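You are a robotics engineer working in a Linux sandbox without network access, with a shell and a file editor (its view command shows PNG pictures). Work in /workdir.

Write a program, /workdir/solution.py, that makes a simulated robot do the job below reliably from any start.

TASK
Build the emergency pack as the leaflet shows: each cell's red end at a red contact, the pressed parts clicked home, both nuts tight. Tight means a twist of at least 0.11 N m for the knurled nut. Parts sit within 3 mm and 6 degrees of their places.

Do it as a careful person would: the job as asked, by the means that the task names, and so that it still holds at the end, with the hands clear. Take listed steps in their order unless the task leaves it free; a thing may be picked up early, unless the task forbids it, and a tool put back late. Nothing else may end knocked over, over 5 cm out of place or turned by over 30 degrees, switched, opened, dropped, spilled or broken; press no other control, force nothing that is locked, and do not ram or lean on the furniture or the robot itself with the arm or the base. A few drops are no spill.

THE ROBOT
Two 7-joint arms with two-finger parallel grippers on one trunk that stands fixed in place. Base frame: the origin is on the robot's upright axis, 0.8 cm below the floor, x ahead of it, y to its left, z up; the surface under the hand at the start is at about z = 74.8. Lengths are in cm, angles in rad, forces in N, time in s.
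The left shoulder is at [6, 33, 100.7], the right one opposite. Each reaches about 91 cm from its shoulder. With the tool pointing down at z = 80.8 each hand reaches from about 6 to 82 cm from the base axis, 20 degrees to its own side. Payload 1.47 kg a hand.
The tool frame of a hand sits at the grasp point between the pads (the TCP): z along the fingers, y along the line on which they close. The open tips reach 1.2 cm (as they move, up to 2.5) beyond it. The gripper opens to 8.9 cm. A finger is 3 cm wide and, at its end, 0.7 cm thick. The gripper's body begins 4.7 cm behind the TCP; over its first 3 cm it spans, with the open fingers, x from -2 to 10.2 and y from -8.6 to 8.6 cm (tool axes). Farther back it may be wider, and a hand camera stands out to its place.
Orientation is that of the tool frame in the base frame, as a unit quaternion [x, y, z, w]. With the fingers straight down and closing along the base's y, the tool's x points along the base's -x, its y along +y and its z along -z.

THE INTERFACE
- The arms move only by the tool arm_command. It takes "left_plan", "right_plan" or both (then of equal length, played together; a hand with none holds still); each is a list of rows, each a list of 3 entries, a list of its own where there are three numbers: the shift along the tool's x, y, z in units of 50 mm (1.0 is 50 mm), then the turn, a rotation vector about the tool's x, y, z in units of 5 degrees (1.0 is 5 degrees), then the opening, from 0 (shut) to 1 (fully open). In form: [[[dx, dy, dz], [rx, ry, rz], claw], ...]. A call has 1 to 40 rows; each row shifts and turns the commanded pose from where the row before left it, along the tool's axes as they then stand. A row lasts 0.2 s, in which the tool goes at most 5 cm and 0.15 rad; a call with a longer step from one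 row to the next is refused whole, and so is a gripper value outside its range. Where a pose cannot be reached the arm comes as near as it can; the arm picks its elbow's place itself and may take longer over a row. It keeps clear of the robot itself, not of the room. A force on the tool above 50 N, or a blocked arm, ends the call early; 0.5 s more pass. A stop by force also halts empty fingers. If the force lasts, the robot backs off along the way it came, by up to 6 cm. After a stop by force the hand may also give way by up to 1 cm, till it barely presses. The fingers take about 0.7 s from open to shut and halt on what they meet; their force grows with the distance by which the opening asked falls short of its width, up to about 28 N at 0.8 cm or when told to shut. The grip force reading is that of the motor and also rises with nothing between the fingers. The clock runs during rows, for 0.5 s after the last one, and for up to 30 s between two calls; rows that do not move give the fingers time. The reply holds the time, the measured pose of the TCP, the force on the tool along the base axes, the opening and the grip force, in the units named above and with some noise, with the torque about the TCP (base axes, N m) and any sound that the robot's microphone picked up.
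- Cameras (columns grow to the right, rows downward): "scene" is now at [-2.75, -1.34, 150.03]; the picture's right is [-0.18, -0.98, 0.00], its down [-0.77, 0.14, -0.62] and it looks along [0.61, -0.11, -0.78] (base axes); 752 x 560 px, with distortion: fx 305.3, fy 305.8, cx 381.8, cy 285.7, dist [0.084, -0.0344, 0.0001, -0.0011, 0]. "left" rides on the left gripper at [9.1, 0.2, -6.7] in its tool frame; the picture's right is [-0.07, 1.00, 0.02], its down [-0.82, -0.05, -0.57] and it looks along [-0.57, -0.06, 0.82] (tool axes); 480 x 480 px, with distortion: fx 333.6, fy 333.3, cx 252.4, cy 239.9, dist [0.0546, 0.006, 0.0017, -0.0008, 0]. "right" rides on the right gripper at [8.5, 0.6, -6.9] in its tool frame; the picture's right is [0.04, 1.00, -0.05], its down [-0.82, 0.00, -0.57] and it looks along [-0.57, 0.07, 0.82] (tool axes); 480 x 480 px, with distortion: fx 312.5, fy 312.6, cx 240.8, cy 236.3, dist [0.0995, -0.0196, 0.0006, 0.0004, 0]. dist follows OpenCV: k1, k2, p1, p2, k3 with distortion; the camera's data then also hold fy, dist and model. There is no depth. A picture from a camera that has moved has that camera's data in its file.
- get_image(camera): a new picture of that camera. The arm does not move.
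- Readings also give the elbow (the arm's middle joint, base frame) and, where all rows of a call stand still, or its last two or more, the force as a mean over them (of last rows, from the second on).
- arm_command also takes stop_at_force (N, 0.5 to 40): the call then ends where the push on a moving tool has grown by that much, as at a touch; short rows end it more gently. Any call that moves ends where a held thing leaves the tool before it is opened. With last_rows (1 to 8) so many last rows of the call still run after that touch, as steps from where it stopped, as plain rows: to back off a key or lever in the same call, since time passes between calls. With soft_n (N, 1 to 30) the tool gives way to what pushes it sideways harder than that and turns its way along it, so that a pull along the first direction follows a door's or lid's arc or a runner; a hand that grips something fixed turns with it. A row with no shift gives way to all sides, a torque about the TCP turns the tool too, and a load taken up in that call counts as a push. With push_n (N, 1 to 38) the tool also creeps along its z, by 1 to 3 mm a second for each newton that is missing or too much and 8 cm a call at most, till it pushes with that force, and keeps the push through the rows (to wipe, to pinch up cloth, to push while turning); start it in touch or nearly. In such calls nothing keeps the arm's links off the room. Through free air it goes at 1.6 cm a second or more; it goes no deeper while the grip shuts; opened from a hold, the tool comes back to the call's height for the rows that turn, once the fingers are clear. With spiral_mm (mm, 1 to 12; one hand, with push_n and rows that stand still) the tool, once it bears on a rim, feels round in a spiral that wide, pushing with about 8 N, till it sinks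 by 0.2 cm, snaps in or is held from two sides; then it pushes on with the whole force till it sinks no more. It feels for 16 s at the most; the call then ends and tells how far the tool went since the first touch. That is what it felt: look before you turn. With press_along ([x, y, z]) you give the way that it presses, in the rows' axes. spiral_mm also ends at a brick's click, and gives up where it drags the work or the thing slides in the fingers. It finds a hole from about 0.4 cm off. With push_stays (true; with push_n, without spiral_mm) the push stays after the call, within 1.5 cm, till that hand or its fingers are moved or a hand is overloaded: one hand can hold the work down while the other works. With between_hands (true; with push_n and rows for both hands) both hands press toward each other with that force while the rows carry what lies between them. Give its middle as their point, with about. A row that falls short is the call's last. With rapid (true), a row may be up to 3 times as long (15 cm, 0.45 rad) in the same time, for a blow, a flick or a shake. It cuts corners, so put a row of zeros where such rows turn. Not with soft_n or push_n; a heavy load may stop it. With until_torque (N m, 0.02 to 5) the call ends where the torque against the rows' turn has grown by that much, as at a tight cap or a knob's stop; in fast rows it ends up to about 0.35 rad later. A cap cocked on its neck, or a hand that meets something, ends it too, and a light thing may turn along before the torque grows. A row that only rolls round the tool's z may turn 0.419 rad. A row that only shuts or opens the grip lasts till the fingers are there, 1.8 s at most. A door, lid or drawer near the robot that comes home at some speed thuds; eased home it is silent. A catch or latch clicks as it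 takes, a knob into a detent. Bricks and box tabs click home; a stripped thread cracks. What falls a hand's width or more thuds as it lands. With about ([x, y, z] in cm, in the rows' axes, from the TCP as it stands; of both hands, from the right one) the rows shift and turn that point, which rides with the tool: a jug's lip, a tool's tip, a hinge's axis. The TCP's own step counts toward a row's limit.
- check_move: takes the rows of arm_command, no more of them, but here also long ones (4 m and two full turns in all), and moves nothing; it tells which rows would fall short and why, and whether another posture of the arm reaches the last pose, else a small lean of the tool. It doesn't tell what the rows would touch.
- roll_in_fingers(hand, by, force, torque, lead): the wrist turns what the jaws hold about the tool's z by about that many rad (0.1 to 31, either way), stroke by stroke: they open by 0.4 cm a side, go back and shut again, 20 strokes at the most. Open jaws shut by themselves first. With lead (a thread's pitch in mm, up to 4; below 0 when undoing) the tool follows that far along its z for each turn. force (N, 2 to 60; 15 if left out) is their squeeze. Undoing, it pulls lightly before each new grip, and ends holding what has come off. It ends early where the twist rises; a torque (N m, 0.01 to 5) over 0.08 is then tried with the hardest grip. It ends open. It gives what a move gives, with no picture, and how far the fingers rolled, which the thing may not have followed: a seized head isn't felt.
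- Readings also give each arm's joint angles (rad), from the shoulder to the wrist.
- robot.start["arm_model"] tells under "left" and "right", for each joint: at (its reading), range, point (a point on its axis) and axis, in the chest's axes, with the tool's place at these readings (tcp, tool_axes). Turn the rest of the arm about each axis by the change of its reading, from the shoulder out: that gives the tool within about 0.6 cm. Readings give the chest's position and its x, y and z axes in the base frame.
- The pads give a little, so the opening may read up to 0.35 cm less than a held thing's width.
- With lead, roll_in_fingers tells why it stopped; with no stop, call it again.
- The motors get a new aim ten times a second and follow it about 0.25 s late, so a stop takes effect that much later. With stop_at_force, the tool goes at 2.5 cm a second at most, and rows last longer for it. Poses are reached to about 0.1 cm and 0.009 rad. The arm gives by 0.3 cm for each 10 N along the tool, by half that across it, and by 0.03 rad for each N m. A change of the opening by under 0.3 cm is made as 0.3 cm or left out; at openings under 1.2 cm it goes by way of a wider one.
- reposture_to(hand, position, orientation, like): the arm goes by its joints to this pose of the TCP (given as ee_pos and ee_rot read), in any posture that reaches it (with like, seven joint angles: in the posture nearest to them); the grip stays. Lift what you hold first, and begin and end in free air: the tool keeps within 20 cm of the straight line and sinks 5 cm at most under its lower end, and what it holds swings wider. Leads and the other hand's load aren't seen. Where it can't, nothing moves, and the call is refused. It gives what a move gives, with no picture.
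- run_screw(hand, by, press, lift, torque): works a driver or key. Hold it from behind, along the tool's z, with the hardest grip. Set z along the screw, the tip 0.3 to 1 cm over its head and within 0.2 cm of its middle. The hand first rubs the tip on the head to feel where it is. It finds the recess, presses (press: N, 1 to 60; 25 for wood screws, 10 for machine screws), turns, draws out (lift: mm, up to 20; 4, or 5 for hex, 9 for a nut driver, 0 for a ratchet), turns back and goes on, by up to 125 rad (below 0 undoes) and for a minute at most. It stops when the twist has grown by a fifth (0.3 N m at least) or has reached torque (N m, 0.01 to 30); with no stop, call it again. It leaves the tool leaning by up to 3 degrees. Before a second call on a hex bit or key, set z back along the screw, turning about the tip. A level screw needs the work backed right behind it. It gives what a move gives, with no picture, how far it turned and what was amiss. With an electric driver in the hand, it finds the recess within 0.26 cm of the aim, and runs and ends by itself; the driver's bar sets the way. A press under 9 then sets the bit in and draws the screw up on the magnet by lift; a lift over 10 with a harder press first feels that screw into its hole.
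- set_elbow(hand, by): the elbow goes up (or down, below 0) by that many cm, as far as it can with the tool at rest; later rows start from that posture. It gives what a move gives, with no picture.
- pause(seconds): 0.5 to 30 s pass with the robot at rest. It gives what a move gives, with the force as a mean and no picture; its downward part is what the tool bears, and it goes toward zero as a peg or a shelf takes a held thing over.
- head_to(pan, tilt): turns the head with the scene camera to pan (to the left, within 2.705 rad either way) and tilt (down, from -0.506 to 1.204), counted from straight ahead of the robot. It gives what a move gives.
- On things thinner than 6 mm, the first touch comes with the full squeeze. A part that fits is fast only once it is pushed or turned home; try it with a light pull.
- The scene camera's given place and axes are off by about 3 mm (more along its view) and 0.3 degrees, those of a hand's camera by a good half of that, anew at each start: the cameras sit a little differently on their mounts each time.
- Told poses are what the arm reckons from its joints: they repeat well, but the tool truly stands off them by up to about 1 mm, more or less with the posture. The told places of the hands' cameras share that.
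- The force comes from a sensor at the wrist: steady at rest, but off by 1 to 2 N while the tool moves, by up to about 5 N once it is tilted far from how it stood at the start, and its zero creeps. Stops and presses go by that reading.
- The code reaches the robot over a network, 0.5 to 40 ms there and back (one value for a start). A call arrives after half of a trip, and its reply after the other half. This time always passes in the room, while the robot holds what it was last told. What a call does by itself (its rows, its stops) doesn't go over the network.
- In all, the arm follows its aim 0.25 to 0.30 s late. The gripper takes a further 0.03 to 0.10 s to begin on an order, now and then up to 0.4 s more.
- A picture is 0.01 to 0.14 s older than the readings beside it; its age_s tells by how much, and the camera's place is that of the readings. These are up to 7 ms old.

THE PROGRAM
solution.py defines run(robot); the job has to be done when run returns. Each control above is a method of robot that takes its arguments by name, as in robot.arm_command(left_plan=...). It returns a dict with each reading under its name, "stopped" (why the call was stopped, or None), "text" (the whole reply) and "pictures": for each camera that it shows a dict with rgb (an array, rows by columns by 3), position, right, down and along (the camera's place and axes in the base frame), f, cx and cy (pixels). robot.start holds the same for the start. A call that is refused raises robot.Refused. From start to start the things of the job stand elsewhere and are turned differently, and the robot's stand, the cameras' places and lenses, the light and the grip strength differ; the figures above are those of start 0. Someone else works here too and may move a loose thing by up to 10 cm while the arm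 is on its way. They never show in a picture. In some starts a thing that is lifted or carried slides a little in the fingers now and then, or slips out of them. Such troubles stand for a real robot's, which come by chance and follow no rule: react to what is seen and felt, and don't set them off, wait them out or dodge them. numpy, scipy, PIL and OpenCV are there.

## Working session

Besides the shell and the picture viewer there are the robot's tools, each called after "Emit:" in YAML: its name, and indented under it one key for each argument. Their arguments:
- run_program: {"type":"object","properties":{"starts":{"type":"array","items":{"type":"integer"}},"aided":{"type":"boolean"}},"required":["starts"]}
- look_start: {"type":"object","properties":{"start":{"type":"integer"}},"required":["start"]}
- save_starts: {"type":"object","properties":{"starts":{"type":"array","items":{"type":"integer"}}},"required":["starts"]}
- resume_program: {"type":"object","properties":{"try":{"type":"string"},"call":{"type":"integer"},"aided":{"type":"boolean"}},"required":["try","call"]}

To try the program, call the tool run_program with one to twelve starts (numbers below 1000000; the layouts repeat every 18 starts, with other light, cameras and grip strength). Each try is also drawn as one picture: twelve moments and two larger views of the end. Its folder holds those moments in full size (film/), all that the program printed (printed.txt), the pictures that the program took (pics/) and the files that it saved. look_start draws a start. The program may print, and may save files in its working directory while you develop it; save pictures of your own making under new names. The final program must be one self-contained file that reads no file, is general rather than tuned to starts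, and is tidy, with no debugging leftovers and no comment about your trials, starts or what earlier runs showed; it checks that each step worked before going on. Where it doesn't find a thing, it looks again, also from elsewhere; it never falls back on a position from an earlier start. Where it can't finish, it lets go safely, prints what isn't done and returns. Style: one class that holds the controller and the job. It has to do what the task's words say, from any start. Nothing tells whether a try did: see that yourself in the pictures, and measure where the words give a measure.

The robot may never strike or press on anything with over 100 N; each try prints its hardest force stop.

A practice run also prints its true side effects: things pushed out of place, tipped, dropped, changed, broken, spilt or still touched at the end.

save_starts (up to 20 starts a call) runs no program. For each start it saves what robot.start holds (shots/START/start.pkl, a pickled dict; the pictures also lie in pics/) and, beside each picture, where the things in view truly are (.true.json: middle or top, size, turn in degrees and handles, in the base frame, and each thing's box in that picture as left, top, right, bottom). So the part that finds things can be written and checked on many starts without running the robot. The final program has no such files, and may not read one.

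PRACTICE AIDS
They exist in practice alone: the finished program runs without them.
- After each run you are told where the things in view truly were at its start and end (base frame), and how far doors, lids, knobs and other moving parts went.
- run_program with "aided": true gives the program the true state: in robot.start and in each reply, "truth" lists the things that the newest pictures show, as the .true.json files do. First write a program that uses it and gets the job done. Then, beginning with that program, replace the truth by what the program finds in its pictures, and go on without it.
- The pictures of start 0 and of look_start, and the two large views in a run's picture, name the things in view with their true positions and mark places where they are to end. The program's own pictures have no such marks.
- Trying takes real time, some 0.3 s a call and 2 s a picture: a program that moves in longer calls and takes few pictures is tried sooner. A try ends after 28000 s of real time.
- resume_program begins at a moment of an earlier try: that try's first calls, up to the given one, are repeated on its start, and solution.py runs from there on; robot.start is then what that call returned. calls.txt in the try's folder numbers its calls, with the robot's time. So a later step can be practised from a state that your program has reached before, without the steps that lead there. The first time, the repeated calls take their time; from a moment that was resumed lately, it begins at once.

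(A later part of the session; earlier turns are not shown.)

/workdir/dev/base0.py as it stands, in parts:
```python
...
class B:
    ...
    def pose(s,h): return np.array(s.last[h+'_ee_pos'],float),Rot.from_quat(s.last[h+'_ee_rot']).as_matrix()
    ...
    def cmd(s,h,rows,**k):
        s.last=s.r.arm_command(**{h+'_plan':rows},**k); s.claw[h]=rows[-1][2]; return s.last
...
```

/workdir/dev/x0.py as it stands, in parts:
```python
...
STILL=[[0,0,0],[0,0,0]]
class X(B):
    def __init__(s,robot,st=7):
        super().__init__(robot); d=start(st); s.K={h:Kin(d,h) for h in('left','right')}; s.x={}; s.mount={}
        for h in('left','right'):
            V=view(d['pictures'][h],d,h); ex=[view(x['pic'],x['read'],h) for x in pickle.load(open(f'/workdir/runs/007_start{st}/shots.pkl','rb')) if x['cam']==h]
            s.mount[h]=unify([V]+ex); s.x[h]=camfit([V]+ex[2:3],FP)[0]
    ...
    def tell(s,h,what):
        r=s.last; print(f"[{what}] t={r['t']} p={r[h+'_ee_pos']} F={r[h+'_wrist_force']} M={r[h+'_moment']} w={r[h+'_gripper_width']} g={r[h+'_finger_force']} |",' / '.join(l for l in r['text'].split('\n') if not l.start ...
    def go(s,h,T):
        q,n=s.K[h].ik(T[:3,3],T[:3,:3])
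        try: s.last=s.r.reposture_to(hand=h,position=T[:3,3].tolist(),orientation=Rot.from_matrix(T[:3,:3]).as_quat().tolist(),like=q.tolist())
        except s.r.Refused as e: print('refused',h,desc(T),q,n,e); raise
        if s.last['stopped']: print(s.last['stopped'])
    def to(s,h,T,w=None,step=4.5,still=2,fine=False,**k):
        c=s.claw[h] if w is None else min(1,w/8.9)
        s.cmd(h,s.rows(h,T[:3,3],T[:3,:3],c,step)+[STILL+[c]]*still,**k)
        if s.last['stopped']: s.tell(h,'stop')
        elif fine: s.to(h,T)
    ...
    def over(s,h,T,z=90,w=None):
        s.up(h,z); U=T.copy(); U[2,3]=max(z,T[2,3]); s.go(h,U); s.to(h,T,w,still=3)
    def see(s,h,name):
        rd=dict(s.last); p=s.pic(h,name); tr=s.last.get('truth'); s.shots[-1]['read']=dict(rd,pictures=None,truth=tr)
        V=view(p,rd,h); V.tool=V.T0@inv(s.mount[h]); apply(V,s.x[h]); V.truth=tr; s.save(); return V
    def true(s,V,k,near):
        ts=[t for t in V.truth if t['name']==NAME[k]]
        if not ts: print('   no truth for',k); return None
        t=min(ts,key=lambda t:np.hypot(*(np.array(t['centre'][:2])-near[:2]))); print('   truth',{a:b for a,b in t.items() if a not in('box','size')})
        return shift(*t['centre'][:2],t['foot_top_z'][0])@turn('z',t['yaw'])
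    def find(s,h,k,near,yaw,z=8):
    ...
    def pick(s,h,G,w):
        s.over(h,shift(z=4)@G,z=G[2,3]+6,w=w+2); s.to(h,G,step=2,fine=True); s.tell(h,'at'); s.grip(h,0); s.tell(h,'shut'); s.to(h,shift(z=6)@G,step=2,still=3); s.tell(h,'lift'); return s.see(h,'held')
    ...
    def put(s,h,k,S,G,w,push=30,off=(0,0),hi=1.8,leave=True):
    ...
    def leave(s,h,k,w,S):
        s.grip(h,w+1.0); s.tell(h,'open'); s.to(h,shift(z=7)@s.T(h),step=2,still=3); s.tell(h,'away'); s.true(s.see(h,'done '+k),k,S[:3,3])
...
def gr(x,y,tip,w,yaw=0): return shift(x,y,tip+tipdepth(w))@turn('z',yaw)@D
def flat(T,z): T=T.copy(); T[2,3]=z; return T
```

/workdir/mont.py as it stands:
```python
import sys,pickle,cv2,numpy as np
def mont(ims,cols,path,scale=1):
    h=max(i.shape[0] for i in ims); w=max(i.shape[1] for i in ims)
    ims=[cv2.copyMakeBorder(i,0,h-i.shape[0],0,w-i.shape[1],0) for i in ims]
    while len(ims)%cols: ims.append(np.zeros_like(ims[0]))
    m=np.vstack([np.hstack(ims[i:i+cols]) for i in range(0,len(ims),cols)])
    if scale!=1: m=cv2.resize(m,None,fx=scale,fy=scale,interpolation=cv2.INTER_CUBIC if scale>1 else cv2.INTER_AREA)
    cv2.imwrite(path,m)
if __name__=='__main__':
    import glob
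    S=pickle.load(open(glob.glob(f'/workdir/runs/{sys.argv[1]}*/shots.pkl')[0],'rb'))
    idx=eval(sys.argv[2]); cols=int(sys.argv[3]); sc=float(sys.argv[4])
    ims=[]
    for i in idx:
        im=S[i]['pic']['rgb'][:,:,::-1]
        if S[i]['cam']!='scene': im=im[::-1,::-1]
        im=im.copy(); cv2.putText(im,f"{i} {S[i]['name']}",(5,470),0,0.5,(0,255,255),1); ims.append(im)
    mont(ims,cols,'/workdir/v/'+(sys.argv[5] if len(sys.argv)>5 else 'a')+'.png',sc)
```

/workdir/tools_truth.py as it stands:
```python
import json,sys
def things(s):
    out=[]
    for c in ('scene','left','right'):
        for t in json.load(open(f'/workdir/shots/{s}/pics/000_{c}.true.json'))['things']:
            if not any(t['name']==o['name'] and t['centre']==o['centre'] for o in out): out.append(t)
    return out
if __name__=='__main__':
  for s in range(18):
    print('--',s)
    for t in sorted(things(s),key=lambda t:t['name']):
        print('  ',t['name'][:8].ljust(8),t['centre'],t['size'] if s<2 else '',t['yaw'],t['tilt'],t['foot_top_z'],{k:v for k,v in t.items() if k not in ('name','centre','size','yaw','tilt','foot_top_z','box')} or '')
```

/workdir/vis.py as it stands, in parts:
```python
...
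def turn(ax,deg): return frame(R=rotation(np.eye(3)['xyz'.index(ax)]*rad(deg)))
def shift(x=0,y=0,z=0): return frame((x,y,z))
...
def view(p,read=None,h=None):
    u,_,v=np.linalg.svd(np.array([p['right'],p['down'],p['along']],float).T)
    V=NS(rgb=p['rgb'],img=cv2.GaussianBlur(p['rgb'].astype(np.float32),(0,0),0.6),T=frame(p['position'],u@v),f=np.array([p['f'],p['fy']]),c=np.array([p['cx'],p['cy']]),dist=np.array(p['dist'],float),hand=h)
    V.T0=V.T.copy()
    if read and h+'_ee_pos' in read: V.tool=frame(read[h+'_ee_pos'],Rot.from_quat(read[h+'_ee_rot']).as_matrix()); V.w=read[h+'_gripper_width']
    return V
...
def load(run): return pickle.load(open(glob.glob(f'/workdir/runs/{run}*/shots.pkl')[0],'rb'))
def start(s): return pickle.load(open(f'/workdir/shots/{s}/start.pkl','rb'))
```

```bash
cd /workdir && cat > pr.sh <<'E'
sed -E "s/\{'name': '[a-z -]*', //; s/'//g; s/stopped in row [0-9]+ \((left|right) hand\): //; s/; the commanded pose.*//; s/the force on the tool changed by as much as was asked/touch/; s/ M=\[[^]]*\]//; s/ t=[0-9.]*//; s/, /,/g" $1/printed.txt | grep -v -E "^\[(at|lift|away|open|above)|^\[\("
E
bash pr.sh runs/010_start7 | head -150; python3 - <<'E'
import pickle
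S=pickle.load(open(f'/workdir/runs/010_start7/shots.pkl','rb'))
print([(i,s['name']) for i,s in enumerate(S)])
E
```

```text
   truth centre: [60.6,-2.0,77.4],yaw: -88.0,tilt: 0,foot_top_z: [75.4,79.4]}
   fit chassis [60.64 -2.02 75.46] yaw -87.56
   truth centre: [73.2,-29.6,75.6],yaw: 33.0,tilt: 0,foot_top_z: [74.8,76.5]}
   fit board [ 73.23 -29.53  74.78] yaw 32.96
[shut] p=[72.78,-29.58,77.78] F=[0.2,0.3,0.3] w=2.21 g=27.5 | 
== put board tool target [60.5   5.79 79.18] yaw -87.56
   truth centre: [60.2,5.4,79.3],yaw: -87.0,tilt: 0,foot_top_z: [78.4,80.1]}
   in hand error [ 0.02 -0.02  0.01] yaw 0.11
[stop] p=[60.56,5.63,79.29] F=[0.3,0.3,0.5] w=2.21 g=27.4 | touch
   rel [0.15 0.05 0.11] yaw -0.01
   truth centre: [60.3,5.3,77.2],yaw: -87.0,tilt: 0,foot_top_z: [76.3,78.0]}
[stop] p=[60.49,5.77,79.3] F=[0.1,0.2,0.5] w=2.21 g=27.6 | touch
   rel [ 0.01 -0.02  0.12] yaw -0.01
   truth centre: [60.3,5.4,77.2],yaw: -87.0,tilt: 0,foot_top_z: [76.3,78.0]}
[ramp] p=[60.5,5.78,79.29] F=[0.1,0.0,2.6] w=2.21 g=28.1 | 
[ramp] p=[60.49,5.77,79.29] F=[0.4,-0.2,5.0] w=2.21 g=27.7 | 
[ramp] p=[60.52,5.79,79.29] F=[-1.5,-1.3,6.8] w=2.21 g=27.4 | 
[ramp] p=[60.53,5.79,79.29] F=[-1.6,-1.9,9.2] w=2.21 g=28.0 | 
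[ramp] p=[60.54,5.79,79.29] F=[-2.5,-2.4,10.6] w=2.21 g=28.6 | 
[ramp] p=[60.54,5.8,79.28] F=[-3.8,-3.6,13.5] w=2.21 g=27.9 | 
[ramp] p=[60.59,5.81,79.27] F=[-4.8,-4.1,15.1] w=2.21 g=28.0 | 
[ramp] p=[60.59,5.81,79.27] F=[-6.5,-5.2,18.2] w=2.21 g=27.8 | 
[ramp] p=[60.59,5.81,79.27] F=[-7.2,-5.8,19.6] w=2.21 g=27.9 | 
[ramp] p=[60.59,5.82,79.26] F=[-8.8,-6.8,22.5] w=2.21 g=27.5 | 
[ramp] p=[60.59,5.82,79.26] F=[-9.6,-7.6,24.1] w=2.21 g=27.7 | 
[ramp] p=[60.6,5.82,79.26] F=[-11.2,-8.8,26.9] w=2.21 g=28.1 | 
[ramp] p=[60.6,5.82,79.25] F=[-12.2,-9.4,28.4] w=2.21 g=28.3 | 
[ramp] p=[60.54,5.78,79.14] F=[-14.0,-10.7,30.0] w=2.21 g=27.2 | heard: snap
   rel [-0.01  0.03 -0.04] yaw -0.01
   truth centre: [60.3,5.4,77.0],yaw: -88.0,tilt: 0,foot_top_z: [76.2,77.9]}
   truth centre: [60.3,5.4,77.0],yaw: -88.0,tilt: 0,foot_top_z: [76.2,77.9]}
   truth centre: [42.2,-31.0,75.3],yaw: -62.0,tilt: 90,foot_top_z: [74.8,75.8]}
[[ 2.85934653e-17  8.84274888e-01  4.66966725e-01  4.18224443e+01]
 [-5.41462206e-17  4.66966725e-01 -8.84274888e-01 -3.03389008e+01]
 [-1.00000000e+00  0.00000000e+00  6.12323400e-17  7.52531252e+01]
 [ 0.00000000e+00  0.00000000e+00  0.00000000e+00  1.00000000e+00]]
[shut] p=[42.83,-32.23,77.65] F=[0.2,0.1,0.1] w=1.99 g=27.7 | 
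set down [[ 4.69471563e-01 -8.29653021e-17  8.82947593e-01  5.29689867e+01]
 [-2.00703921e-16 -1.00000000e+00  3.43031772e-18 -2.70000000e+01]
 [ 8.82947593e-01 -1.86523472e-16 -4.69471563e-01  7.77099021e+01]
 [ 0.00000000e+00  0.00000000e+00  0.00000000e+00  1.00000000e+00]]
   truth centre: [54.8,-27.0,77.7],yaw: -179.0,tilt: 18,foot_top_z: [76.8,78.6]}
[stop] p=[52.95,-27.01,77.72] F=[0.2,0.1,0.7] w=1.99 g=27.5 | touch
   truth centre: [54.7,-27.0,75.7],yaw: -180.0,tilt: 18,foot_top_z: [74.8,76.5]}
   truth centre: [54.3,-27.0,75.6],yaw: 180.0,tilt: 0,foot_top_z: [74.8,76.3]}
   truth centre: [54.3,-27.0,75.6],yaw: 180.0,tilt: 0,foot_top_z: [74.8,76.3]}
   fit fuse [ 54.29 -27.01  74.75] yaw 179.63
   truth centre: [60.3,5.4,77.0],yaw: -88.0,tilt: 0,foot_top_z: [76.2,77.9]}
   fit board [60.36  5.41 76.2 ] yaw -87.54
[shut] p=[54.35,-26.96,77.91] F=[0.0,0.1,0.1] w=1.99 g=27.3 | 
== put fuse tool target [60.84  3.58 79.49] yaw -87.54
   truth centre: [60.8,3.6,79.6],yaw: 93.0,tilt: 1,foot_top_z: [78.8,80.4]}
   in hand error [-0.18  0.   -0.12] yaw 1.47
[stop] p=[61.05,3.63,80.02] F=[0.0,0.1,0.5] w=1.99 g=27.8 | touch
   rel [-0.02  0.23  0.53] yaw -0.03
   truth centre: [61.0,3.7,77.7],yaw: 93.0,tilt: 1,foot_top_z: [77.0,78.5]}
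[stop] p=[60.82,3.57,79.55] F=[0.3,0.1,0.9] w=1.99 g=28.0 | touch
   rel [ 0.   -0.01  0.06] yaw 0.06
   truth centre: [60.8,3.6,77.3],yaw: 93.0,tilt: 1,foot_top_z: [76.5,78.0]}
[ramp] p=[60.83,3.58,79.55] F=[0.3,0.3,2.6] w=1.99 g=27.7 | 
[ramp] p=[60.85,3.6,79.54] F=[-0.9,-0.6,5.5] w=1.99 g=28.2 | 
[ramp] p=[60.85,3.62,79.54] F=[-2.2,-1.3,7.3] w=1.99 g=27.6 | 
[ramp] p=[60.87,3.64,79.53] F=[-4.0,-2.6,10.5] w=1.99 g=28.0 | 
[ramp] p=[60.87,3.64,79.53] F=[-4.9,-3.3,12.1] w=1.99 g=28.0 | 
[ramp] p=[60.87,3.64,79.53] F=[-6.4,-4.4,15.1] w=1.99 g=27.4 | 
[ramp] p=[60.87,3.65,79.53] F=[-7.2,-4.9,16.6] w=1.99 g=28.0 | 
[ramp] p=[60.87,3.65,79.52] F=[-9.0,-6.1,19.6] w=1.99 g=28.0 | 
[ramp] p=[60.87,3.65,79.52] F=[-7.6,-5.7,20.3] w=1.99 g=28.2 | 
[ramp] p=[60.88,3.65,79.52] F=[-11.3,-7.8,24.1] w=1.99 g=28.6 | 
[ramp] p=[60.87,3.65,79.51] F=[-10.0,-7.4,24.7] w=1.99 g=28.0 | 
[ramp] p=[60.84,3.61,79.43] F=[-12.8,-8.8,26.6] w=1.99 g=28.5 | heard: snap
   rel [-0.03 -0.   -0.06] yaw 0.14
   truth centre: [60.8,3.7,77.1],yaw: 93.0,tilt: 0,foot_top_z: [76.4,77.9]}
   truth centre: [60.8,3.8,77.4],yaw: 93.0,tilt: 1,foot_top_z: [76.7,78.2]}
   truth centre: [73.6,-17.8,75.6],yaw: -1.0,tilt: 0,foot_top_z: [74.8,76.3]}
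   fit mains [ 73.62 -17.76  74.82] yaw -0.48
[shut] p=[73.59,-17.76,77.84] F=[0.1,0.1,0.3] w=2.69 g=28.0 | 
== put mains tool target [60.1  10.77 78.97] yaw -87.56
   truth centre: [60.1,10.8,79.1],yaw: -87.0,tilt: 0,foot_top_z: [78.3,79.8]}
   in hand error [-0.05  0.   -0.1 ] yaw 0.05
[stop] p=[60.04,10.62,80.26] F=[0.0,-0.1,1.2] w=2.69 g=28.4 | touch
   rel [ 0.16 -0.06  1.29] yaw 0.15
   truth centre: [60.0,10.6,78.0],yaw: -87.0,tilt: 0,foot_top_z: [77.2,78.7]}
[stop] p=[60.13,10.74,80.25] F=[0.1,0.0,1.2] w=2.69 g=28.6 | touch
   rel [0.04 0.03 1.28] yaw -0.34
   truth centre: [60.1,10.8,78.0],yaw: -88.0,tilt: 0,foot_top_z: [77.2,78.7]}
[ramp] p=[60.12,10.84,80.27] F=[0.8,-0.6,2.4] w=2.69 g=28.0 | 
[ramp] p=[60.09,10.84,79.9] F=[0.0,0.4,-0.1] w=2.69 g=27.4 | 
[ramp] p=[60.11,10.84,79.82] F=[0.2,0.2,-0.1] w=2.69 g=28.4 | 
[ramp] p=[60.12,10.85,79.78] F=[0.3,0.0,1.5] w=2.69 g=27.8 | 
[ramp] p=[60.13,10.88,79.77] F=[-1.1,-1.0,4.6] w=2.69 g=28.3 | 
[ramp] p=[60.12,10.87,79.77] F=[0.1,0.2,5.4] w=2.69 g=27.6 | 
[ramp] p=[60.13,10.87,79.77] F=[-1.0,-0.8,8.1] w=2.69 g=28.2 | 
[ramp] p=[60.13,10.88,79.77] F=[-1.8,-1.3,9.4] w=2.69 g=27.9 | 
[ramp] p=[60.14,10.88,79.77] F=[-3.2,-2.3,12.0] w=2.69 g=27.8 | 
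[ramp] p=[60.16,10.89,79.77] F=[-4.1,-2.9,13.2] w=2.69 g=27.9 | 
[ramp] p=[60.16,10.9,79.77] F=[-5.4,-4.1,16.0] w=2.69 g=27.9 | 
[ramp] p=[60.17,10.9,79.77] F=[-6.2,-4.7,17.3] w=2.69 g=28.2 | 
[ramp] p=[60.17,10.91,79.77] F=[-7.7,-5.9,20.1] w=2.69 g=28.0 | 
[ramp] p=[60.17,10.91,79.77] F=[-8.3,-6.5,21.5] w=2.69 g=27.5 | 
[ramp] p=[60.17,10.92,79.76] F=[-9.8,-7.6,24.1] w=2.69 g=28.2 | 
[ramp] p=[60.17,10.92,79.76] F=[-10.4,-8.2,25.5] w=2.69 g=27.8 | 
[ramp] p=[60.17,10.93,79.76] F=[-11.1,-8.8,27.0] w=2.69 g=28.1 | 
[ramp] p=[60.17,10.94,79.76] F=[-12.4,-9.9,29.6] w=2.69 g=28.0 | 
[ramp] p=[60.18,10.95,79.75] F=[-13.2,-10.6,30.9] w=2.69 g=27.3 | 
   rel [-0.19  0.1   0.78] yaw -0.25
   truth centre: [60.1,11.0,77.5],yaw: -88.0,tilt: 0,foot_top_z: [76.7,78.2]}
   truth centre: [60.1,10.9,77.5],yaw: -88.0,tilt: 1,foot_top_z: [76.7,78.3]}
   truth centre: [60.6,-1.9,77.6],yaw: -88.0,tilt: 1,foot_top_z: [75.4,79.9]}
   fit chassis [60.6  -1.99 75.43] yaw -87.65
   truth centre: [53.2,20.6,75.7],yaw: 46.0,tilt: 0,foot_top_z: [74.8,76.6]}
   fit cell [53.16 20.65 74.81] yaw 45.84
[shut] p=[53.11,20.65,77.72] F=[0.5,0.4,0.5] w=0.0 g=20.2 | 
== put cell tool target [60.58 -1.59 79.03] yaw 92.35
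   truth centre: [60.0,21.5,75.7],yaw: 29.0,tilt: 36,foot_top_z: [74.5,77.0]}
   in hand error [ 0.14 -0.09 -0.17] yaw -2.01
   rel [ 0.08  0.07 -0.35] yaw -0.24
   truth centre: [60.0,21.5,75.7],yaw: 29.0,tilt: 36,foot_top_z: [74.5,77.0]}
[ramp] p=[60.66,-1.67,78.57] F=[-0.3,1.0,3.0] w=0.0 g=21.9 | 
[ramp] p=[60.66,-1.67,78.57] F=[-1.1,1.2,4.5] w=0.0 g=21.9 | 
[ramp] p=[60.66,-1.67,78.57] F=[-2.7,2.3,7.6] w=0.0 g=21.9 | 
[ramp] p=[60.66,-1.68,78.56] F=[-3.4,2.8,9.2] w=0.0 g=22.4 | 
[ramp] p=[60.67,-1.69,78.55] F=[-4.8,3.5,12.3] w=0.0 g=21.8 | 
[ramp] p=[60.67,-1.69,78.55] F=[-5.8,4.1,14.1] w=0.0 g=22.5 | 
[ramp] p=[60.67,-1.7,78.55] F=[-6.6,4.6,15.6] w=0.0 g=22.4 | 
[ramp] p=[60.67,-1.7,78.55] F=[-8.0,5.4,18.7] w=0.0 g=21.4 | 
[ramp] p=[60.68,-1.71,78.54] F=[-8.9,5.9,20.3] w=0.0 g=22.4 | 
[ramp] p=[60.68,-1.71,78.54] F=[-10.4,6.6,23.4] w=0.0 g=21.7 | 
[ramp] p=[60.68,-1.72,78.54] F=[-11.2,7.1,24.8] w=0.0 g=22.6 | 
[ramp] p=[60.68,-1.72,78.54] F=[-12.1,6.9,27.4] w=0.0 g=22.0 | 
[ramp] p=[60.68,-1.72,78.54] F=[-12.9,7.4,28.9] w=0.0 g=22.3 | 
[ramp] p=[60.69,-1.72,78.54] F=[-14.6,8.5,32.1] w=0.0 g=22.0 | 
[ramp] p=[60.7,-1.71,78.55] F=[-15.4,8.9,33.7] w=0.0 g=22.5 | 
[ramp] p=[60.71,-1.71,78.55] F=[-17.1,9.9,36.7] w=0.0 g=22.1 | 
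   rel [ 0.1   0.13 -0.48] yaw 0.09
   truth centre: [60.0,21.5,75.7],yaw: 29.0,tilt: 36,foot_top_z: [74.5,77.0]}
   truth centre: [60.0,21.5,75.7],yaw: 29.0,tilt: 36,foot_top_z: [74.5,77.0]}
   truth centre: [68.5,32.9,76.2],yaw: 92.0,tilt: 0,foot_top_z: [75.3,77.1]}
   fit cell [68.5  32.91 75.31] yaw 92.60
[shut] p=[68.53,32.9,78.08] F=[0.1,0.5,0.7] w=1.76 g=28.5 | 
== put cell tool target [60.88 -8.79 79.03] yaw 92.35
   truth centre: [60.8,-8.8,80.4],yaw: -87.0,tilt: 1,foot_top_z: [79.4,81.3]}
   in hand error [ 0.03  0.   -0.02] yaw 0.04
[stop] p=[60.96,-8.7,79.92] F=[-0.2,0.5,1.1] w=1.76 g=28.0 | touch
   rel [-0.08  0.08  0.89] yaw -0.08
   truth centre: [61.0,-8.7,78.1],yaw: -88.0,tilt: 1,foot_top_z: [77.1,79.0]}
[stop] p=[60.84,-8.78,79.94] F=[0.3,0.7,0.8] w=1.76 g=28.0 | touch
   rel [-0.01 -0.02  0.91] yaw -0.08
   truth centre: [60.9,-8.8,78.1],yaw: -88.0,tilt: 1,foot_top_z: [77.1,79.0]}
[ramp] p=[60.84,-8.79,79.94] F=[-0.3,1.1,2.5] w=1.76 g=27.8 | 
[(0, 'find chassis'), (1, 'find chassis'), (2, 'find board'), (3, 'find board'), (4, 'held'), (5, 'over board'), (6, 'touch board'), (7, 'touch board'), (8, 'pushed board'), (9, 'done board'), (10, 'fuse'), (11, 'fuse'), (12, 'held'), (13, 'flip'), (14, 'flip'), (15, 'done fuse'), (16, 'find fuse'), (17, 'find fuse'), (18, 'find board'), (19, 'find board'), (20, 'held'), (21, 'over fuse'), (22, 'touch fuse'), (23, 'touch fuse'), (24, 'pushed fuse'), (25, 'done fuse'), (26, 'find mains'), (27, 'find mains'), (28, 'held'), (29, 'over mains'), (30, 'touch mains'), (31, 'touch mains'), (32, 'pushed mains'), (33, 'done mains'), (34, 'find chassis'), (35, 'find chassis'), (36, 'find cell'), (37, 'find cell'), (38, 'held'), (39, 'over cell'), (40, 'touch cell'), (41, 'pushed cell'), (42, 'done cell'), (43, 'find cell'),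 (44, 'find cell'), (45, 'held'), (46, 'over cell'), (47, 'touch cell'), (48, 'touch cell'), (49, 'pushed cell'), (50, 'done cell'), (51, 'find lamp'), (52, 'find lamp'), (53, 'held')]
```

```bash
cd /workdir && bash pr.sh runs/010_start7 | sed -n 151,175p; grep -n -B1 -A3 "^\[open" runs/010_start7/printed.txt | sed -n 7,18p | cut -c1-170; python3 mont.py 010 "[23,24,25,30,32,33,35,50]" 4 1
```

```text
[ramp] p=[60.86,-8.81,79.74] F=[0.0,0.6,2.8] w=1.76 g=27.4 | 
[ramp] p=[60.86,-8.81,79.73] F=[-0.9,1.4,4.4] w=1.76 g=28.4 | 
[ramp] p=[60.89,-8.84,79.73] F=[-1.9,2.1,6.9] w=1.76 g=27.6 | 
[ramp] p=[60.92,-8.87,79.64] F=[-2.0,2.3,6.9] w=1.76 g=27.8 | 
[ramp] p=[60.93,-8.87,79.63] F=[-1.9,2.7,8.8] w=1.76 g=28.4 | 
[ramp] p=[60.94,-8.87,79.62] F=[-1.8,1.8,9.6] w=1.76 g=28.4 | 
[ramp] p=[60.93,-8.85,79.24] F=[-1.0,1.5,6.3] w=1.76 g=28.1 | 
[ramp] p=[60.94,-8.85,79.08] F=[-1.9,3.0,7.9] w=1.76 g=27.4 | heard: snap
   rel [0.07 0.06 0.05] yaw -0.08
   truth centre: [61.0,-8.9,77.2],yaw: -88.0,tilt: 1,foot_top_z: [76.3,78.1]}
   truth centre: [61.0,-8.8,77.2],yaw: -88.0,tilt: 1,foot_top_z: [76.3,78.1]}
   truth centre: [43.1,16.9,75.6],yaw: 117.0,tilt: 0,foot_top_z: [74.8,76.3]}
   fit lamp [43.01 16.95 74.7 ] yaw 116.82
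[shut] p=[43.0,16.97,77.82] F=[0.0,0.3,0.4] w=1.89 g=27.9 | 
== put lamp tool target [ 61.12 -14.78  78.98] yaw 92.35
refused left [ 61.12 -14.78  90.  ] yaw 92.35 [ 7.14204125e-01  1.02939544e+00  0.00000000e+00  6.84534354e-01
 -1.95711097e-05  1.40901726e+00  2.32595927e+00] 1.8148209509163058 it found no way there; nothing moved
Traceback (most recent call last):
  File "solution.py",line 115,in run
    b.pick(L,P@G,1.9); b.put(L,lamp,C@shift(12.8,0,.55),G,1.9,off=(0,.1),hi=1.2)
                       ~~~~~^^^^^^^^^^^^^^^^^^^^^^^^^^^^^^^^^^^^^^^^^^^^^^^^^^^^^^
56-   truth {'name': 'plug-in fuse', 'centre': [54.7, -27.0, 75.7], 'yaw': -180.0, 'tilt': 18, 'foot_top_z': [74.8, 76.5]}
57:[open] t=95.8 p=[52.95, -27.0, 77.71] F=[0.0, 0.4, 0.7] M=[-0.03, 0.11, -0.08] w=3.04 g=0.1 | 
58-[away] t=97.7 p=[52.95, -26.96, 84.68] F=[0.3, 0.2, 0.7] M=[-0.03, 0.13, -0.06] w=3.04 g=0.0 | 
59-   truth {'name': 'plug-in fuse', 'centre': [54.3, -27.0, 75.6], 'yaw': 180.0, 'tilt': 0, 'foot_top_z': [74.8, 76.3]}
60-   truth {'name': 'plug-in fuse', 'centre': [54.3, -27.0, 75.6], 'yaw': 180.0, 'tilt': 0, 'foot_top_z': [74.8, 76.3]}
--
94-   truth {'name': 'plug-in fuse', 'centre': [60.8, 3.7, 77.1], 'yaw': 93.0, 'tilt': 0, 'foot_top_z': [76.4, 77.9]}
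95:[open] t=154.9 p=[60.89, 3.56, 79.4] F=[2.2, -0.2, -0.1] M=[-0.01, -0.01, 0.03] w=3.0 g=0.1 | 
96-[away] t=156.8 p=[60.7, 3.59, 84.75] F=[0.2, 0.0, 0.4] M=[-0.01, 0.04, -0.01] w=3.0 g=0.0 | 
97-   truth {'name': 'plug-in fuse', 'centre': [60.8, 3.8, 77.4], 'yaw': 93.0, 'tilt': 1, 'foot_top_z': [76.7, 78.2]}
98-   truth {'name': 'mains terminal', 'centre': [73.6, -17.8, 75.6], 'yaw': -1.0, 'tilt': 0, 'foot_top_z': [74.8, 76.3]}
--
```

View /workdir/v/a.png

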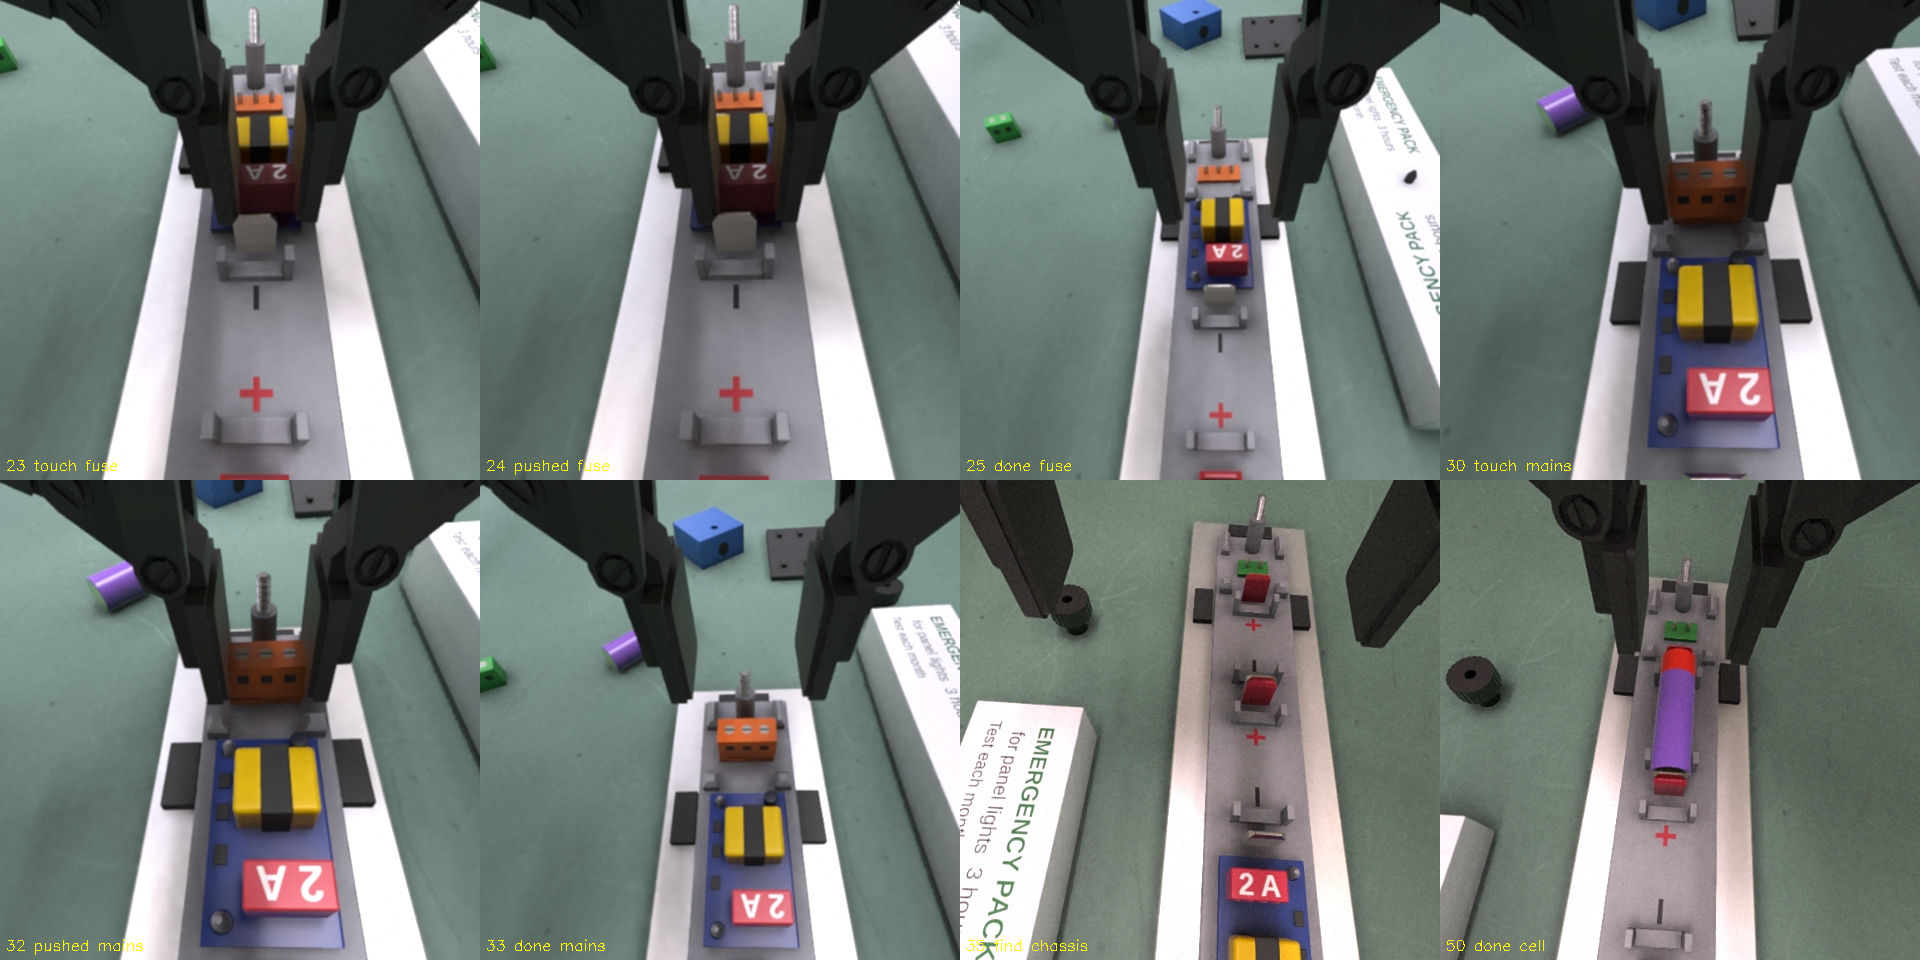

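```bash
cd /workdir
python3 - <<'E'
s=open('dev/x0.py').read()
s=s.replace("""ex=[view(x['pic'],x['read'],h) for x in pickle.load(open(f'/workdir/runs/007_start{st}/shots.pkl','rb')) if x['cam']==h]""","""ex=[view(x['pic'],x['read'],h) for x in pickle.load(open(f'/workdir/runs/007_start{st}/shots.pkl','rb')) if x['cam']==h] if st<12 else []""")
s=s.replace("""p={r[h+'_ee_pos']} F=""","""p={r[h+'_ee_pos']} z={np.degrees(s.pose(h)[1][:2,2]).round(1)} F=""")
open('dev/x0.py','w').write(s)
from tools_truth import things
print(things(25)[-1])
E
cat > dev/e8.py <<'E'
def run(robot):
    st=[s for s in (7,25) if start(s)['left_ee_pos']==robot.start['left_ee_pos'] and start(s)['pictures']['left']['f']==robot.start['pictures']['left']['f']][0]
    b=X(robot,st); R,L='right','left'; Z=[t for t in robot.start['truth'] if t['name']=='long hood'][0]['foot_top_z'][0]
    b.C0=flat(b.C0,Z+.6)
    PR=shift(50,-30,100)@turn('z',120)@D; PL=shift(50,38,100)@turn('z',-90)@D
    b.go(R,shift(50,-30,100)@turn('z',-60)@D); b.go(L,shift(50,38,100)@turn('z',60)@D)
    def step(h,d):
        b.cmd(h,[[(b.pose(h)[1].T@d/5).tolist(),[0,0,0],b.claw[h]]]+[STILL+[b.claw[h]]]*2); b.tell(h,f'step {d}')
    if st==7:
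        for x,y in ((50,-22),(54,-5),(62,-25),(75,-24),(54,14)):
            T=shift(x,y,Z+3.2)@turn('z',90)@D; b.over(R,T,w=0); b.to(R,shift(z=-1.2)@T,step=.1,still=0,stop_at_force=3); print('Q',b.last['right_joint angles'])
            for d in ([0,0,-.5],[-.2,0,-.5],[-.2,0,0],[0,-.2,0],[0,0,-.5],[.4,.2,1.5]): step(R,d)
        P=flat(b.find(R,'mains',(73.6,-17.8),179),Z); G=gr(0,0,.5,2.7,180); C=flat(b.find(R,'chassis',(60.4,8),92),Z+.6)
        b.pick(R,P@G,2.7); b.put(R,'mains',C@shift(-12.8,0,.7),G,2.7,push=0,hi=1.2,leave=False)
        b.cmd(R,[STILL+[0]]*4,push_n=38,spiral_mm=1.5); b.tell(R,'spiral'); b.leave(R,'mains',2.7,C)
        return
    C=flat(b.find(L,'chassis',(60.6,-2),-88),Z+.6)
    P=flat(b.find(L,'hood',(70.4,9),-87,z=12),Z)@turn('z',180); G=gr(0,0,.8,4.6,0)
    b.pick(L,P@G,4.6); b.put(L,'hood',C@shift(0,0,.4),G,4.6,hi=2.6,off=(0,.3),push=36)
    P=flat(b.find(L,'cover',(56.3,33.6),129),Z); G=gr(0,0,.8,4.6,180)
    b.pick(L,P@G,4.6); b.put(L,'cover',C@turn('z',180)@shift(13.9,0,.4),G,4.6,hi=3.9,push=36)
    b.over(L,PL)
    H=flat(b.find(R,'hood',(60.6,-2),92,z=12),Z+1)
    P=flat(b.find(R,'button',(43.9,-15.5),92),Z); P=shift(*P[:3,3])@turn('z',92); G=gr(0,0,.3,1.6,0)
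    b.pick(R,P@G,1.6); b.put(R,'button',shift(*H[:3,3])@turn('z',92)@shift(0,0,2.9),G,1.6,off=(.2,0),hi=1.3,push=36)
    CR=flat(b.find(R,'chassis',(61,-14),92),Z+.6)
    P=flat(b.find(R,'cover',(62.8,-36.3),62),Z); G=gr(0,0,.8,4.6,180)
    b.pick(R,P@G,4.6); b.put(R,'cover',CR@shift(13.9,0,.4),G,4.6,hi=3.9,off=(0,.25),push=10)
    P=flat(b.find(R,'nut',(71.4,-9.6),92),Z); P=shift(*P[:3,3])@turn('z',-88); G=gr(0,0,.9,2.25,180)
    b.pick(R,P@G,2.25); b.put(R,'nut',CR@shift(14.9,0,2.8),G,2.25,hi=2,off=(.25,0),push=0,leave=False)
    for i in range(4):
        b.last=robot.roll_in_fingers(hand=R,by=25,force=30,torque=.16,lead=1.0); b.tell(R,'roll'); print({k:v for k,v in b.last.items() if not k.startswith(('left','text','truth','chest'))}); st=b.last['stopped']; b.true(b.see(R,'roll'),'nut',np.array([61,-17]))
        if st: break
    b.leave(R,'nut',3,CR)
E
cat dev/x0.py dev/e8.py > solution.py; python3 -c "import solution"
```

```text
{'name': 'pack chassis', 'centre': [60.6, -2.0, 76.2], 'size': [32.2, 4.6, 4.0], 'yaw': -88.0, 'tilt': 0, 'foot_top_z': [74.2, 78.2], 'box': [309, 247, 441, 267]}
```

Emit:
run_program:
  starts: [7,25]
  aided: true

```text
start 7: the program ran to its end; ended at 129 s after 84 calls; force stops 0; side effects: none; picture: runs/011_start7/film.png
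truly, at the start (base frame, cm): end cover middle [56.3, 33.6, 76.0], turned -51.0 degrees; end cover middle [62.8, -36.3, 76.0], turned -118.0 degrees; charger board middle [73.2, -29.6, 75.6], turned 33.0 degrees; plug-in fuse middle [42.2, -31.0, 75.3], turned -62.0 degrees; battery cell middle [53.2, 20.6, 75.7], turned 46.0 degrees; battery cell middle [68.5, 32.9, 76.2], turned 92.0 degrees; mains terminal middle [73.6, -17.8, 75.6], turned -1.0 degrees; lamp terminal middle [43.1, 16.9, 75.6], turned 117.0 degrees; long hood middle [70.4, 9.0, 76.7], turned 93.0 degrees; test button middle [43.9, -15.5, 75.4], turned 167.0 degrees; knurled nut middle [69.5, 24.2, 75.9], turned -125.0 degrees; knurled nut middle [71.4, -9.6, 75.9], turned 55.0 degrees; pack chassis middle [60.6, -2.0, 77.4], turned -88.0 degrees
truly, at the end (base frame, cm): end cover middle [56.3, 33.6, 76.0], turned -51.0 degrees; charger board middle [73.2, -29.6, 75.6], turned 33.0 degrees; battery cell middle [53.2, 20.6, 75.7], turned 46.0 degrees; battery cell middle [68.5, 32.9, 76.2], turned 92.0 degrees; mains terminal middle [60.1, 10.8, 77.0], turned -87.0 degrees; lamp terminal middle [43.1, 16.9, 75.6], turned 117.0 degrees; long hood middle [70.4, 9.0, 76.7], turned 93.0 degrees; test button middle [43.9, -15.5, 75.4], turned 167.0 degrees; knurled nut middle [69.5, 24.2, 75.9], turned -125.0 degrees; knurled nut middle [71.4, -9.6, 75.9], turned 55.0 degrees; pack chassis middle [60.6, -2.0, 77.4], turned -87.0 degrees; leaflet middle [90.3, -6.6, 88.1], turned -78.0 degrees; dusting brush middle [49.0, 77.0, 79.4], turned -140.0 degrees
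2, 0]] t=76.1 p=[53.96, 14.08, 77.26] z=[0.7 0.4] F=[3.2, 1.3, 10.3] M=[-0.14, -0.06, 0.03] w=0.0 g=22.6 | 
[step [0, 0, -0.5]] t=77.2 p=[53.96, 14.09, 77.26] z=[0.6 0.3] F=[0.0, -1.7, 17.2] M=[-0.32, 0.01, 0.01] w=0.0 g=22.7 | 
[step [0.4, 0.2, 1.5]] t=78.3 p=[53.94, 14.04, 77.26] z=[-0.1  0.1] F=[0.2, 0.3, 0.2] M=[-0.03, 0.01, 0.0] w=0.0 g=22.9 | 
   truth {'name': 'mains terminal', 'centre': [73.6, -17.8, 75.6], 'yaw': -1.0, 'tilt': 0, 'foot_top_z': [74.8, 76.3]}
[(0.19, 0.91), (0.22, 0.94)]
   fit mains [ 73.64 -17.75  74.81] yaw -0.60
   truth {'name': 'pack chassis', 'centre': [60.6, -2.0, 77.4], 'yaw': -88.0, 'tilt': 0, 'foot_top_z': [75.4, 79.4]}
[(0.3, 0.68), (0.28, 0.65)]
   fit chassis [60.64 -2.   75.43] yaw -87.55
[at] t=100.6 p=[73.7, -17.76, 77.76] z=[-0.  -0.1] F=[0.1, 0.1, 0.6] M=[-0.02, 0.01, -0.01] w=4.68 g=0.1 | 
[shut] t=101.7 p=[73.7, -17.76, 77.77] z=[-0.  -0.1] F=[0.1, 0.1, 0.5] M=[-0.01, 0.02, -0.01] w=2.69 g=27.7 | 
[lift] t=103.6 p=[73.61, -17.74, 83.8] z=[-0.  -0.1] F=[0.1, 0.0, 0.1] M=[-0.01, 0.01, -0.01] w=2.69 g=28.0 | 
== put mains tool target [60.09 10.78 79.09] yaw -87.55
   truth {'name': 'mains terminal', 'centre': [60.1, 10.9, 79.3], 'yaw': -87.0, 'tilt': 0, 'foot_top_z': [78.5, 80.0]}
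[(0.21, 0.9)]
   in hand error [-0.17  0.   -0.03] yaw 0.17
[above (0, 0)] t=111.3 p=[60.05, 10.72, 80.18] z=[ 0.2 -0.1] F=[0.2, 0.3, 0.0] M=[-0.05, 0.04, -0.01] w=2.69 g=28.1 | 
[stop] t=114.2 p=[60.07, 10.74, 79.31] z=[0.3 0. ] F=[0.0, 0.4, 0.4] M=[-0.06, 0.0, -0.01] w=2.69 g=28.3 | stopped in row 12 (right hand): the force on the tool changed by as much as was asked; the commanded pose now lies on the row's line, as far along as the tool got
   rel [ 0.04 -0.01  0.22] yaw -0.34
   truth {'name': 'mains terminal', 'centre': [60.1, 10.9, 77.1], 'yaw': -88.0, 'tilt': 0, 'foot_top_z': [76.3, 77.9]}
[spiral] t=126.5 p=[59.96, 10.65, 79.18] z=[1.2 0.4] F=[0.3, 0.1, -0.4] M=[-0.04, 0.06, -0.02] w=2.69 g=28.2 | the right tool went since the first touch: [-0.13, -0.07, -0.11] / heard: snap / stopped in row 4 (right hand): it sank and bears again, or is held from two sides; the commanded pose is now the measured one
[open] t=127.5 p=[60.08, 10.75, 79.24] z=[1.2 0.4] F=[0.1, 0.0, 0.1] M=[-0.01, 0.01, -0.01] w=3.72 g=0.0 | 
[away] t=129.4 p=[60.05, 10.74, 86.23] z=[1.2 0.4] F=[0.2, -0.1, 0.3] M=[0.01, 0.03, -0.02] w=3.72 g=0.0 | 
   truth {'name': 'mains terminal', 'centre': [60.1, 10.8, 77.0], 'yaw': -87.0, 'tilt': 0, 'foot_top_z': [76.2, 77.7]}

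start 25: the program crashed; ended at 90 s after 68 calls; force stops 0; side effects: ep end0 is still touched; picture: runs/011_start25/film.png
truly, at the start (base frame, cm): end cover middle [56.3, 33.6, 74.8], turned -51.0 degrees; end cover middle [62.8, -36.3, 74.8], turned -118.0 degrees; charger board middle [73.2, -29.6, 74.4], turned 33.0 degrees; plug-in fuse middle [42.2, -31.0, 74.1], turned -62.0 degrees; battery cell middle [53.2, 20.6, 74.5], turned 46.0 degrees; battery cell middle [68.5, 32.9, 75.0], turned 92.0 degrees; mains terminal middle [73.6, -17.8, 74.3], turned -1.0 degrees; lamp terminal middle [43.1, 16.9, 74.3], turned 117.0 degrees; long hood middle [70.4, 9.0, 75.4], turned 93.0 degrees; test button middle [43.9, -15.5, 74.2], turned 167.0 degrees; knurled nut middle [69.5, 24.2, 74.7], turned -125.0 degrees; knurled nut middle [71.4, -9.6, 74.7], turned 55.0 degrees; pack chassis middle [60.6, -2.0, 76.2], turned -88.0 degrees
truly, at the end (base frame, cm): end cover middle [59.9, 11.9, 79.7], turned 92.0 degrees; end cover middle [62.8, -36.3, 74.8], turned -118.0 degrees; charger board middle [73.2, -29.6, 74.4], turned 33.0 degrees; plug-in fuse middle [42.2, -31.0, 74.1], turned -62.0 degrees; battery cell middle [53.2, 20.6, 74.5], turned 46.0 degrees; battery cell middle [68.5, 32.9, 75.0], turned 92.0 degrees; mains terminal middle [73.6, -17.8, 74.3], turned -1.0 degrees; lamp terminal middle [43.1, 16.9, 74.3], turned 117.0 degrees; long hood middle [60.6, -2.0, 76.5], turned 93.0 degrees; test button middle [43.9, -15.5, 74.2], turned 167.0 degrees; knurled nut middle [69.5, 24.2, 74.7], turned -125.0 degrees; knurled nut middle [71.4, -9.6, 74.7], turned 55.0 degrees; pack chassis middle [60.6, -2.0, 76.2], turned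 -87.0 degrees; leaflet middle [90.3, -6.6, 86.9], turned -78.0 degrees
-2.02, 77.85] z=[ 0.  -0.2] F=[-0.3, -0.3, 0.1] M=[0.05, -0.05, 0.0] w=5.6 g=0.1 | 
[away] t=63.9 p=[60.62, -2.02, 83.61] z=[ 0.  -0.2] F=[-0.3, -0.2, 0.1] M=[0.04, -0.05, -0.01] w=5.6 g=0.0 | 
   truth {'name': 'long hood', 'centre': [60.6, -2.0, 76.5], 'yaw': 93.0, 'tilt': 0, 'foot_top_z': [74.7, 78.4]}
   truth {'name': 'end cover', 'centre': [56.3, 33.6, 74.8], 'yaw': -51.0, 'tilt': 0, 'foot_top_z': [73.6, 76.0]}
[(0.27, 0.82), (0.29, 0.87)]
   fit cover [56.31 33.63 73.57] yaw -50.97
[at] t=77.8 p=[56.29, 33.68, 76.73] z=[-0.   0.3] F=[-0.2, -0.1, 0.3] M=[0.01, -0.03, -0.01] w=6.59 g=0.0 | 
[shut] t=79.4 p=[56.28, 33.68, 76.73] z=[-0.   0.3] F=[-0.2, 0.0, 0.2] M=[0.0, -0.04, -0.02] w=4.61 g=27.7 | 
[lift] t=81.4 p=[56.35, 33.61, 82.7] z=[-0.1 -0.2] F=[-0.2, 0.1, 0.0] M=[-0.02, -0.04, 0.0] w=4.61 g=27.8 | 
== put cover tool target [59.95 11.88 77.73] yaw 92.57
   truth {'name': 'end cover', 'centre': [60.0, 11.9, 80.9], 'yaw': 92.0, 'tilt': 0, 'foot_top_z': [79.7, 82.1]}
[(0.25, 0.92)]
   in hand error [ 0.   -0.   -0.07] yaw -0.13
[above (0, 0)] t=90.1 p=[59.93, 11.83, 81.57] z=[-0.1 -0.1] F=[-0.7, 0.0, 0.3] M=[-0.01, -0.11, -0.01] w=4.61 g=27.8 | 
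Traceback (most recent call last):
  File "solution.py", line 101, in run
    b.pick(L,P@G,4.6); b.put(L,'cover',C@turn('z',180)@shift(13.9,0,.4),G,4.6,hi=3.9,push=36)
                       ~~~~~^^^^^^^^^^^^^^^^^^^^^^^^^^^^^^^^^^^^^^^^^^^^^^^^^^^^^^^^^^^^^^^^^
  File "solution.py", line 73, in put
    s.to(h,shift(z=-.3)@U,step=0.1,still=0,stop_at_force=3); print('   rel',desc(inv(S)@s.T(h)@inv(G))); s.true(s.see(h,'touch '+k),k,S[:3,3])
    ~~~~^^^^^^^^^^^^^^^^^^^^^^^^^^^^^^^^^^^^^^^^^^^^^^^^^^^
  File "solution.py", line 36, in to
    s.cmd(h,s.rows(h,T[:3,3],T[:3,:3],c,step)+[STILL+[c]]*still,**k)
    ~~~~~^^^^^^^^^^^^^^^^^^^^^^^^^^^^^^^^^^^^^^^^^^^^^^^^^^^^^^^^^^^
  File "/workdir/dev/base0.py", line 23, in cmd
    s.last=s.r.arm_command(**{h+'_plan':rows},**k); s.claw[h]=rows[-1][2]; return s.last
           ~~~~~~~~~~~~~~~^^^^^^^^^^^^^^^^^^^^^^^^
Refused: the rows must be a list of 1 to 40 entries
```

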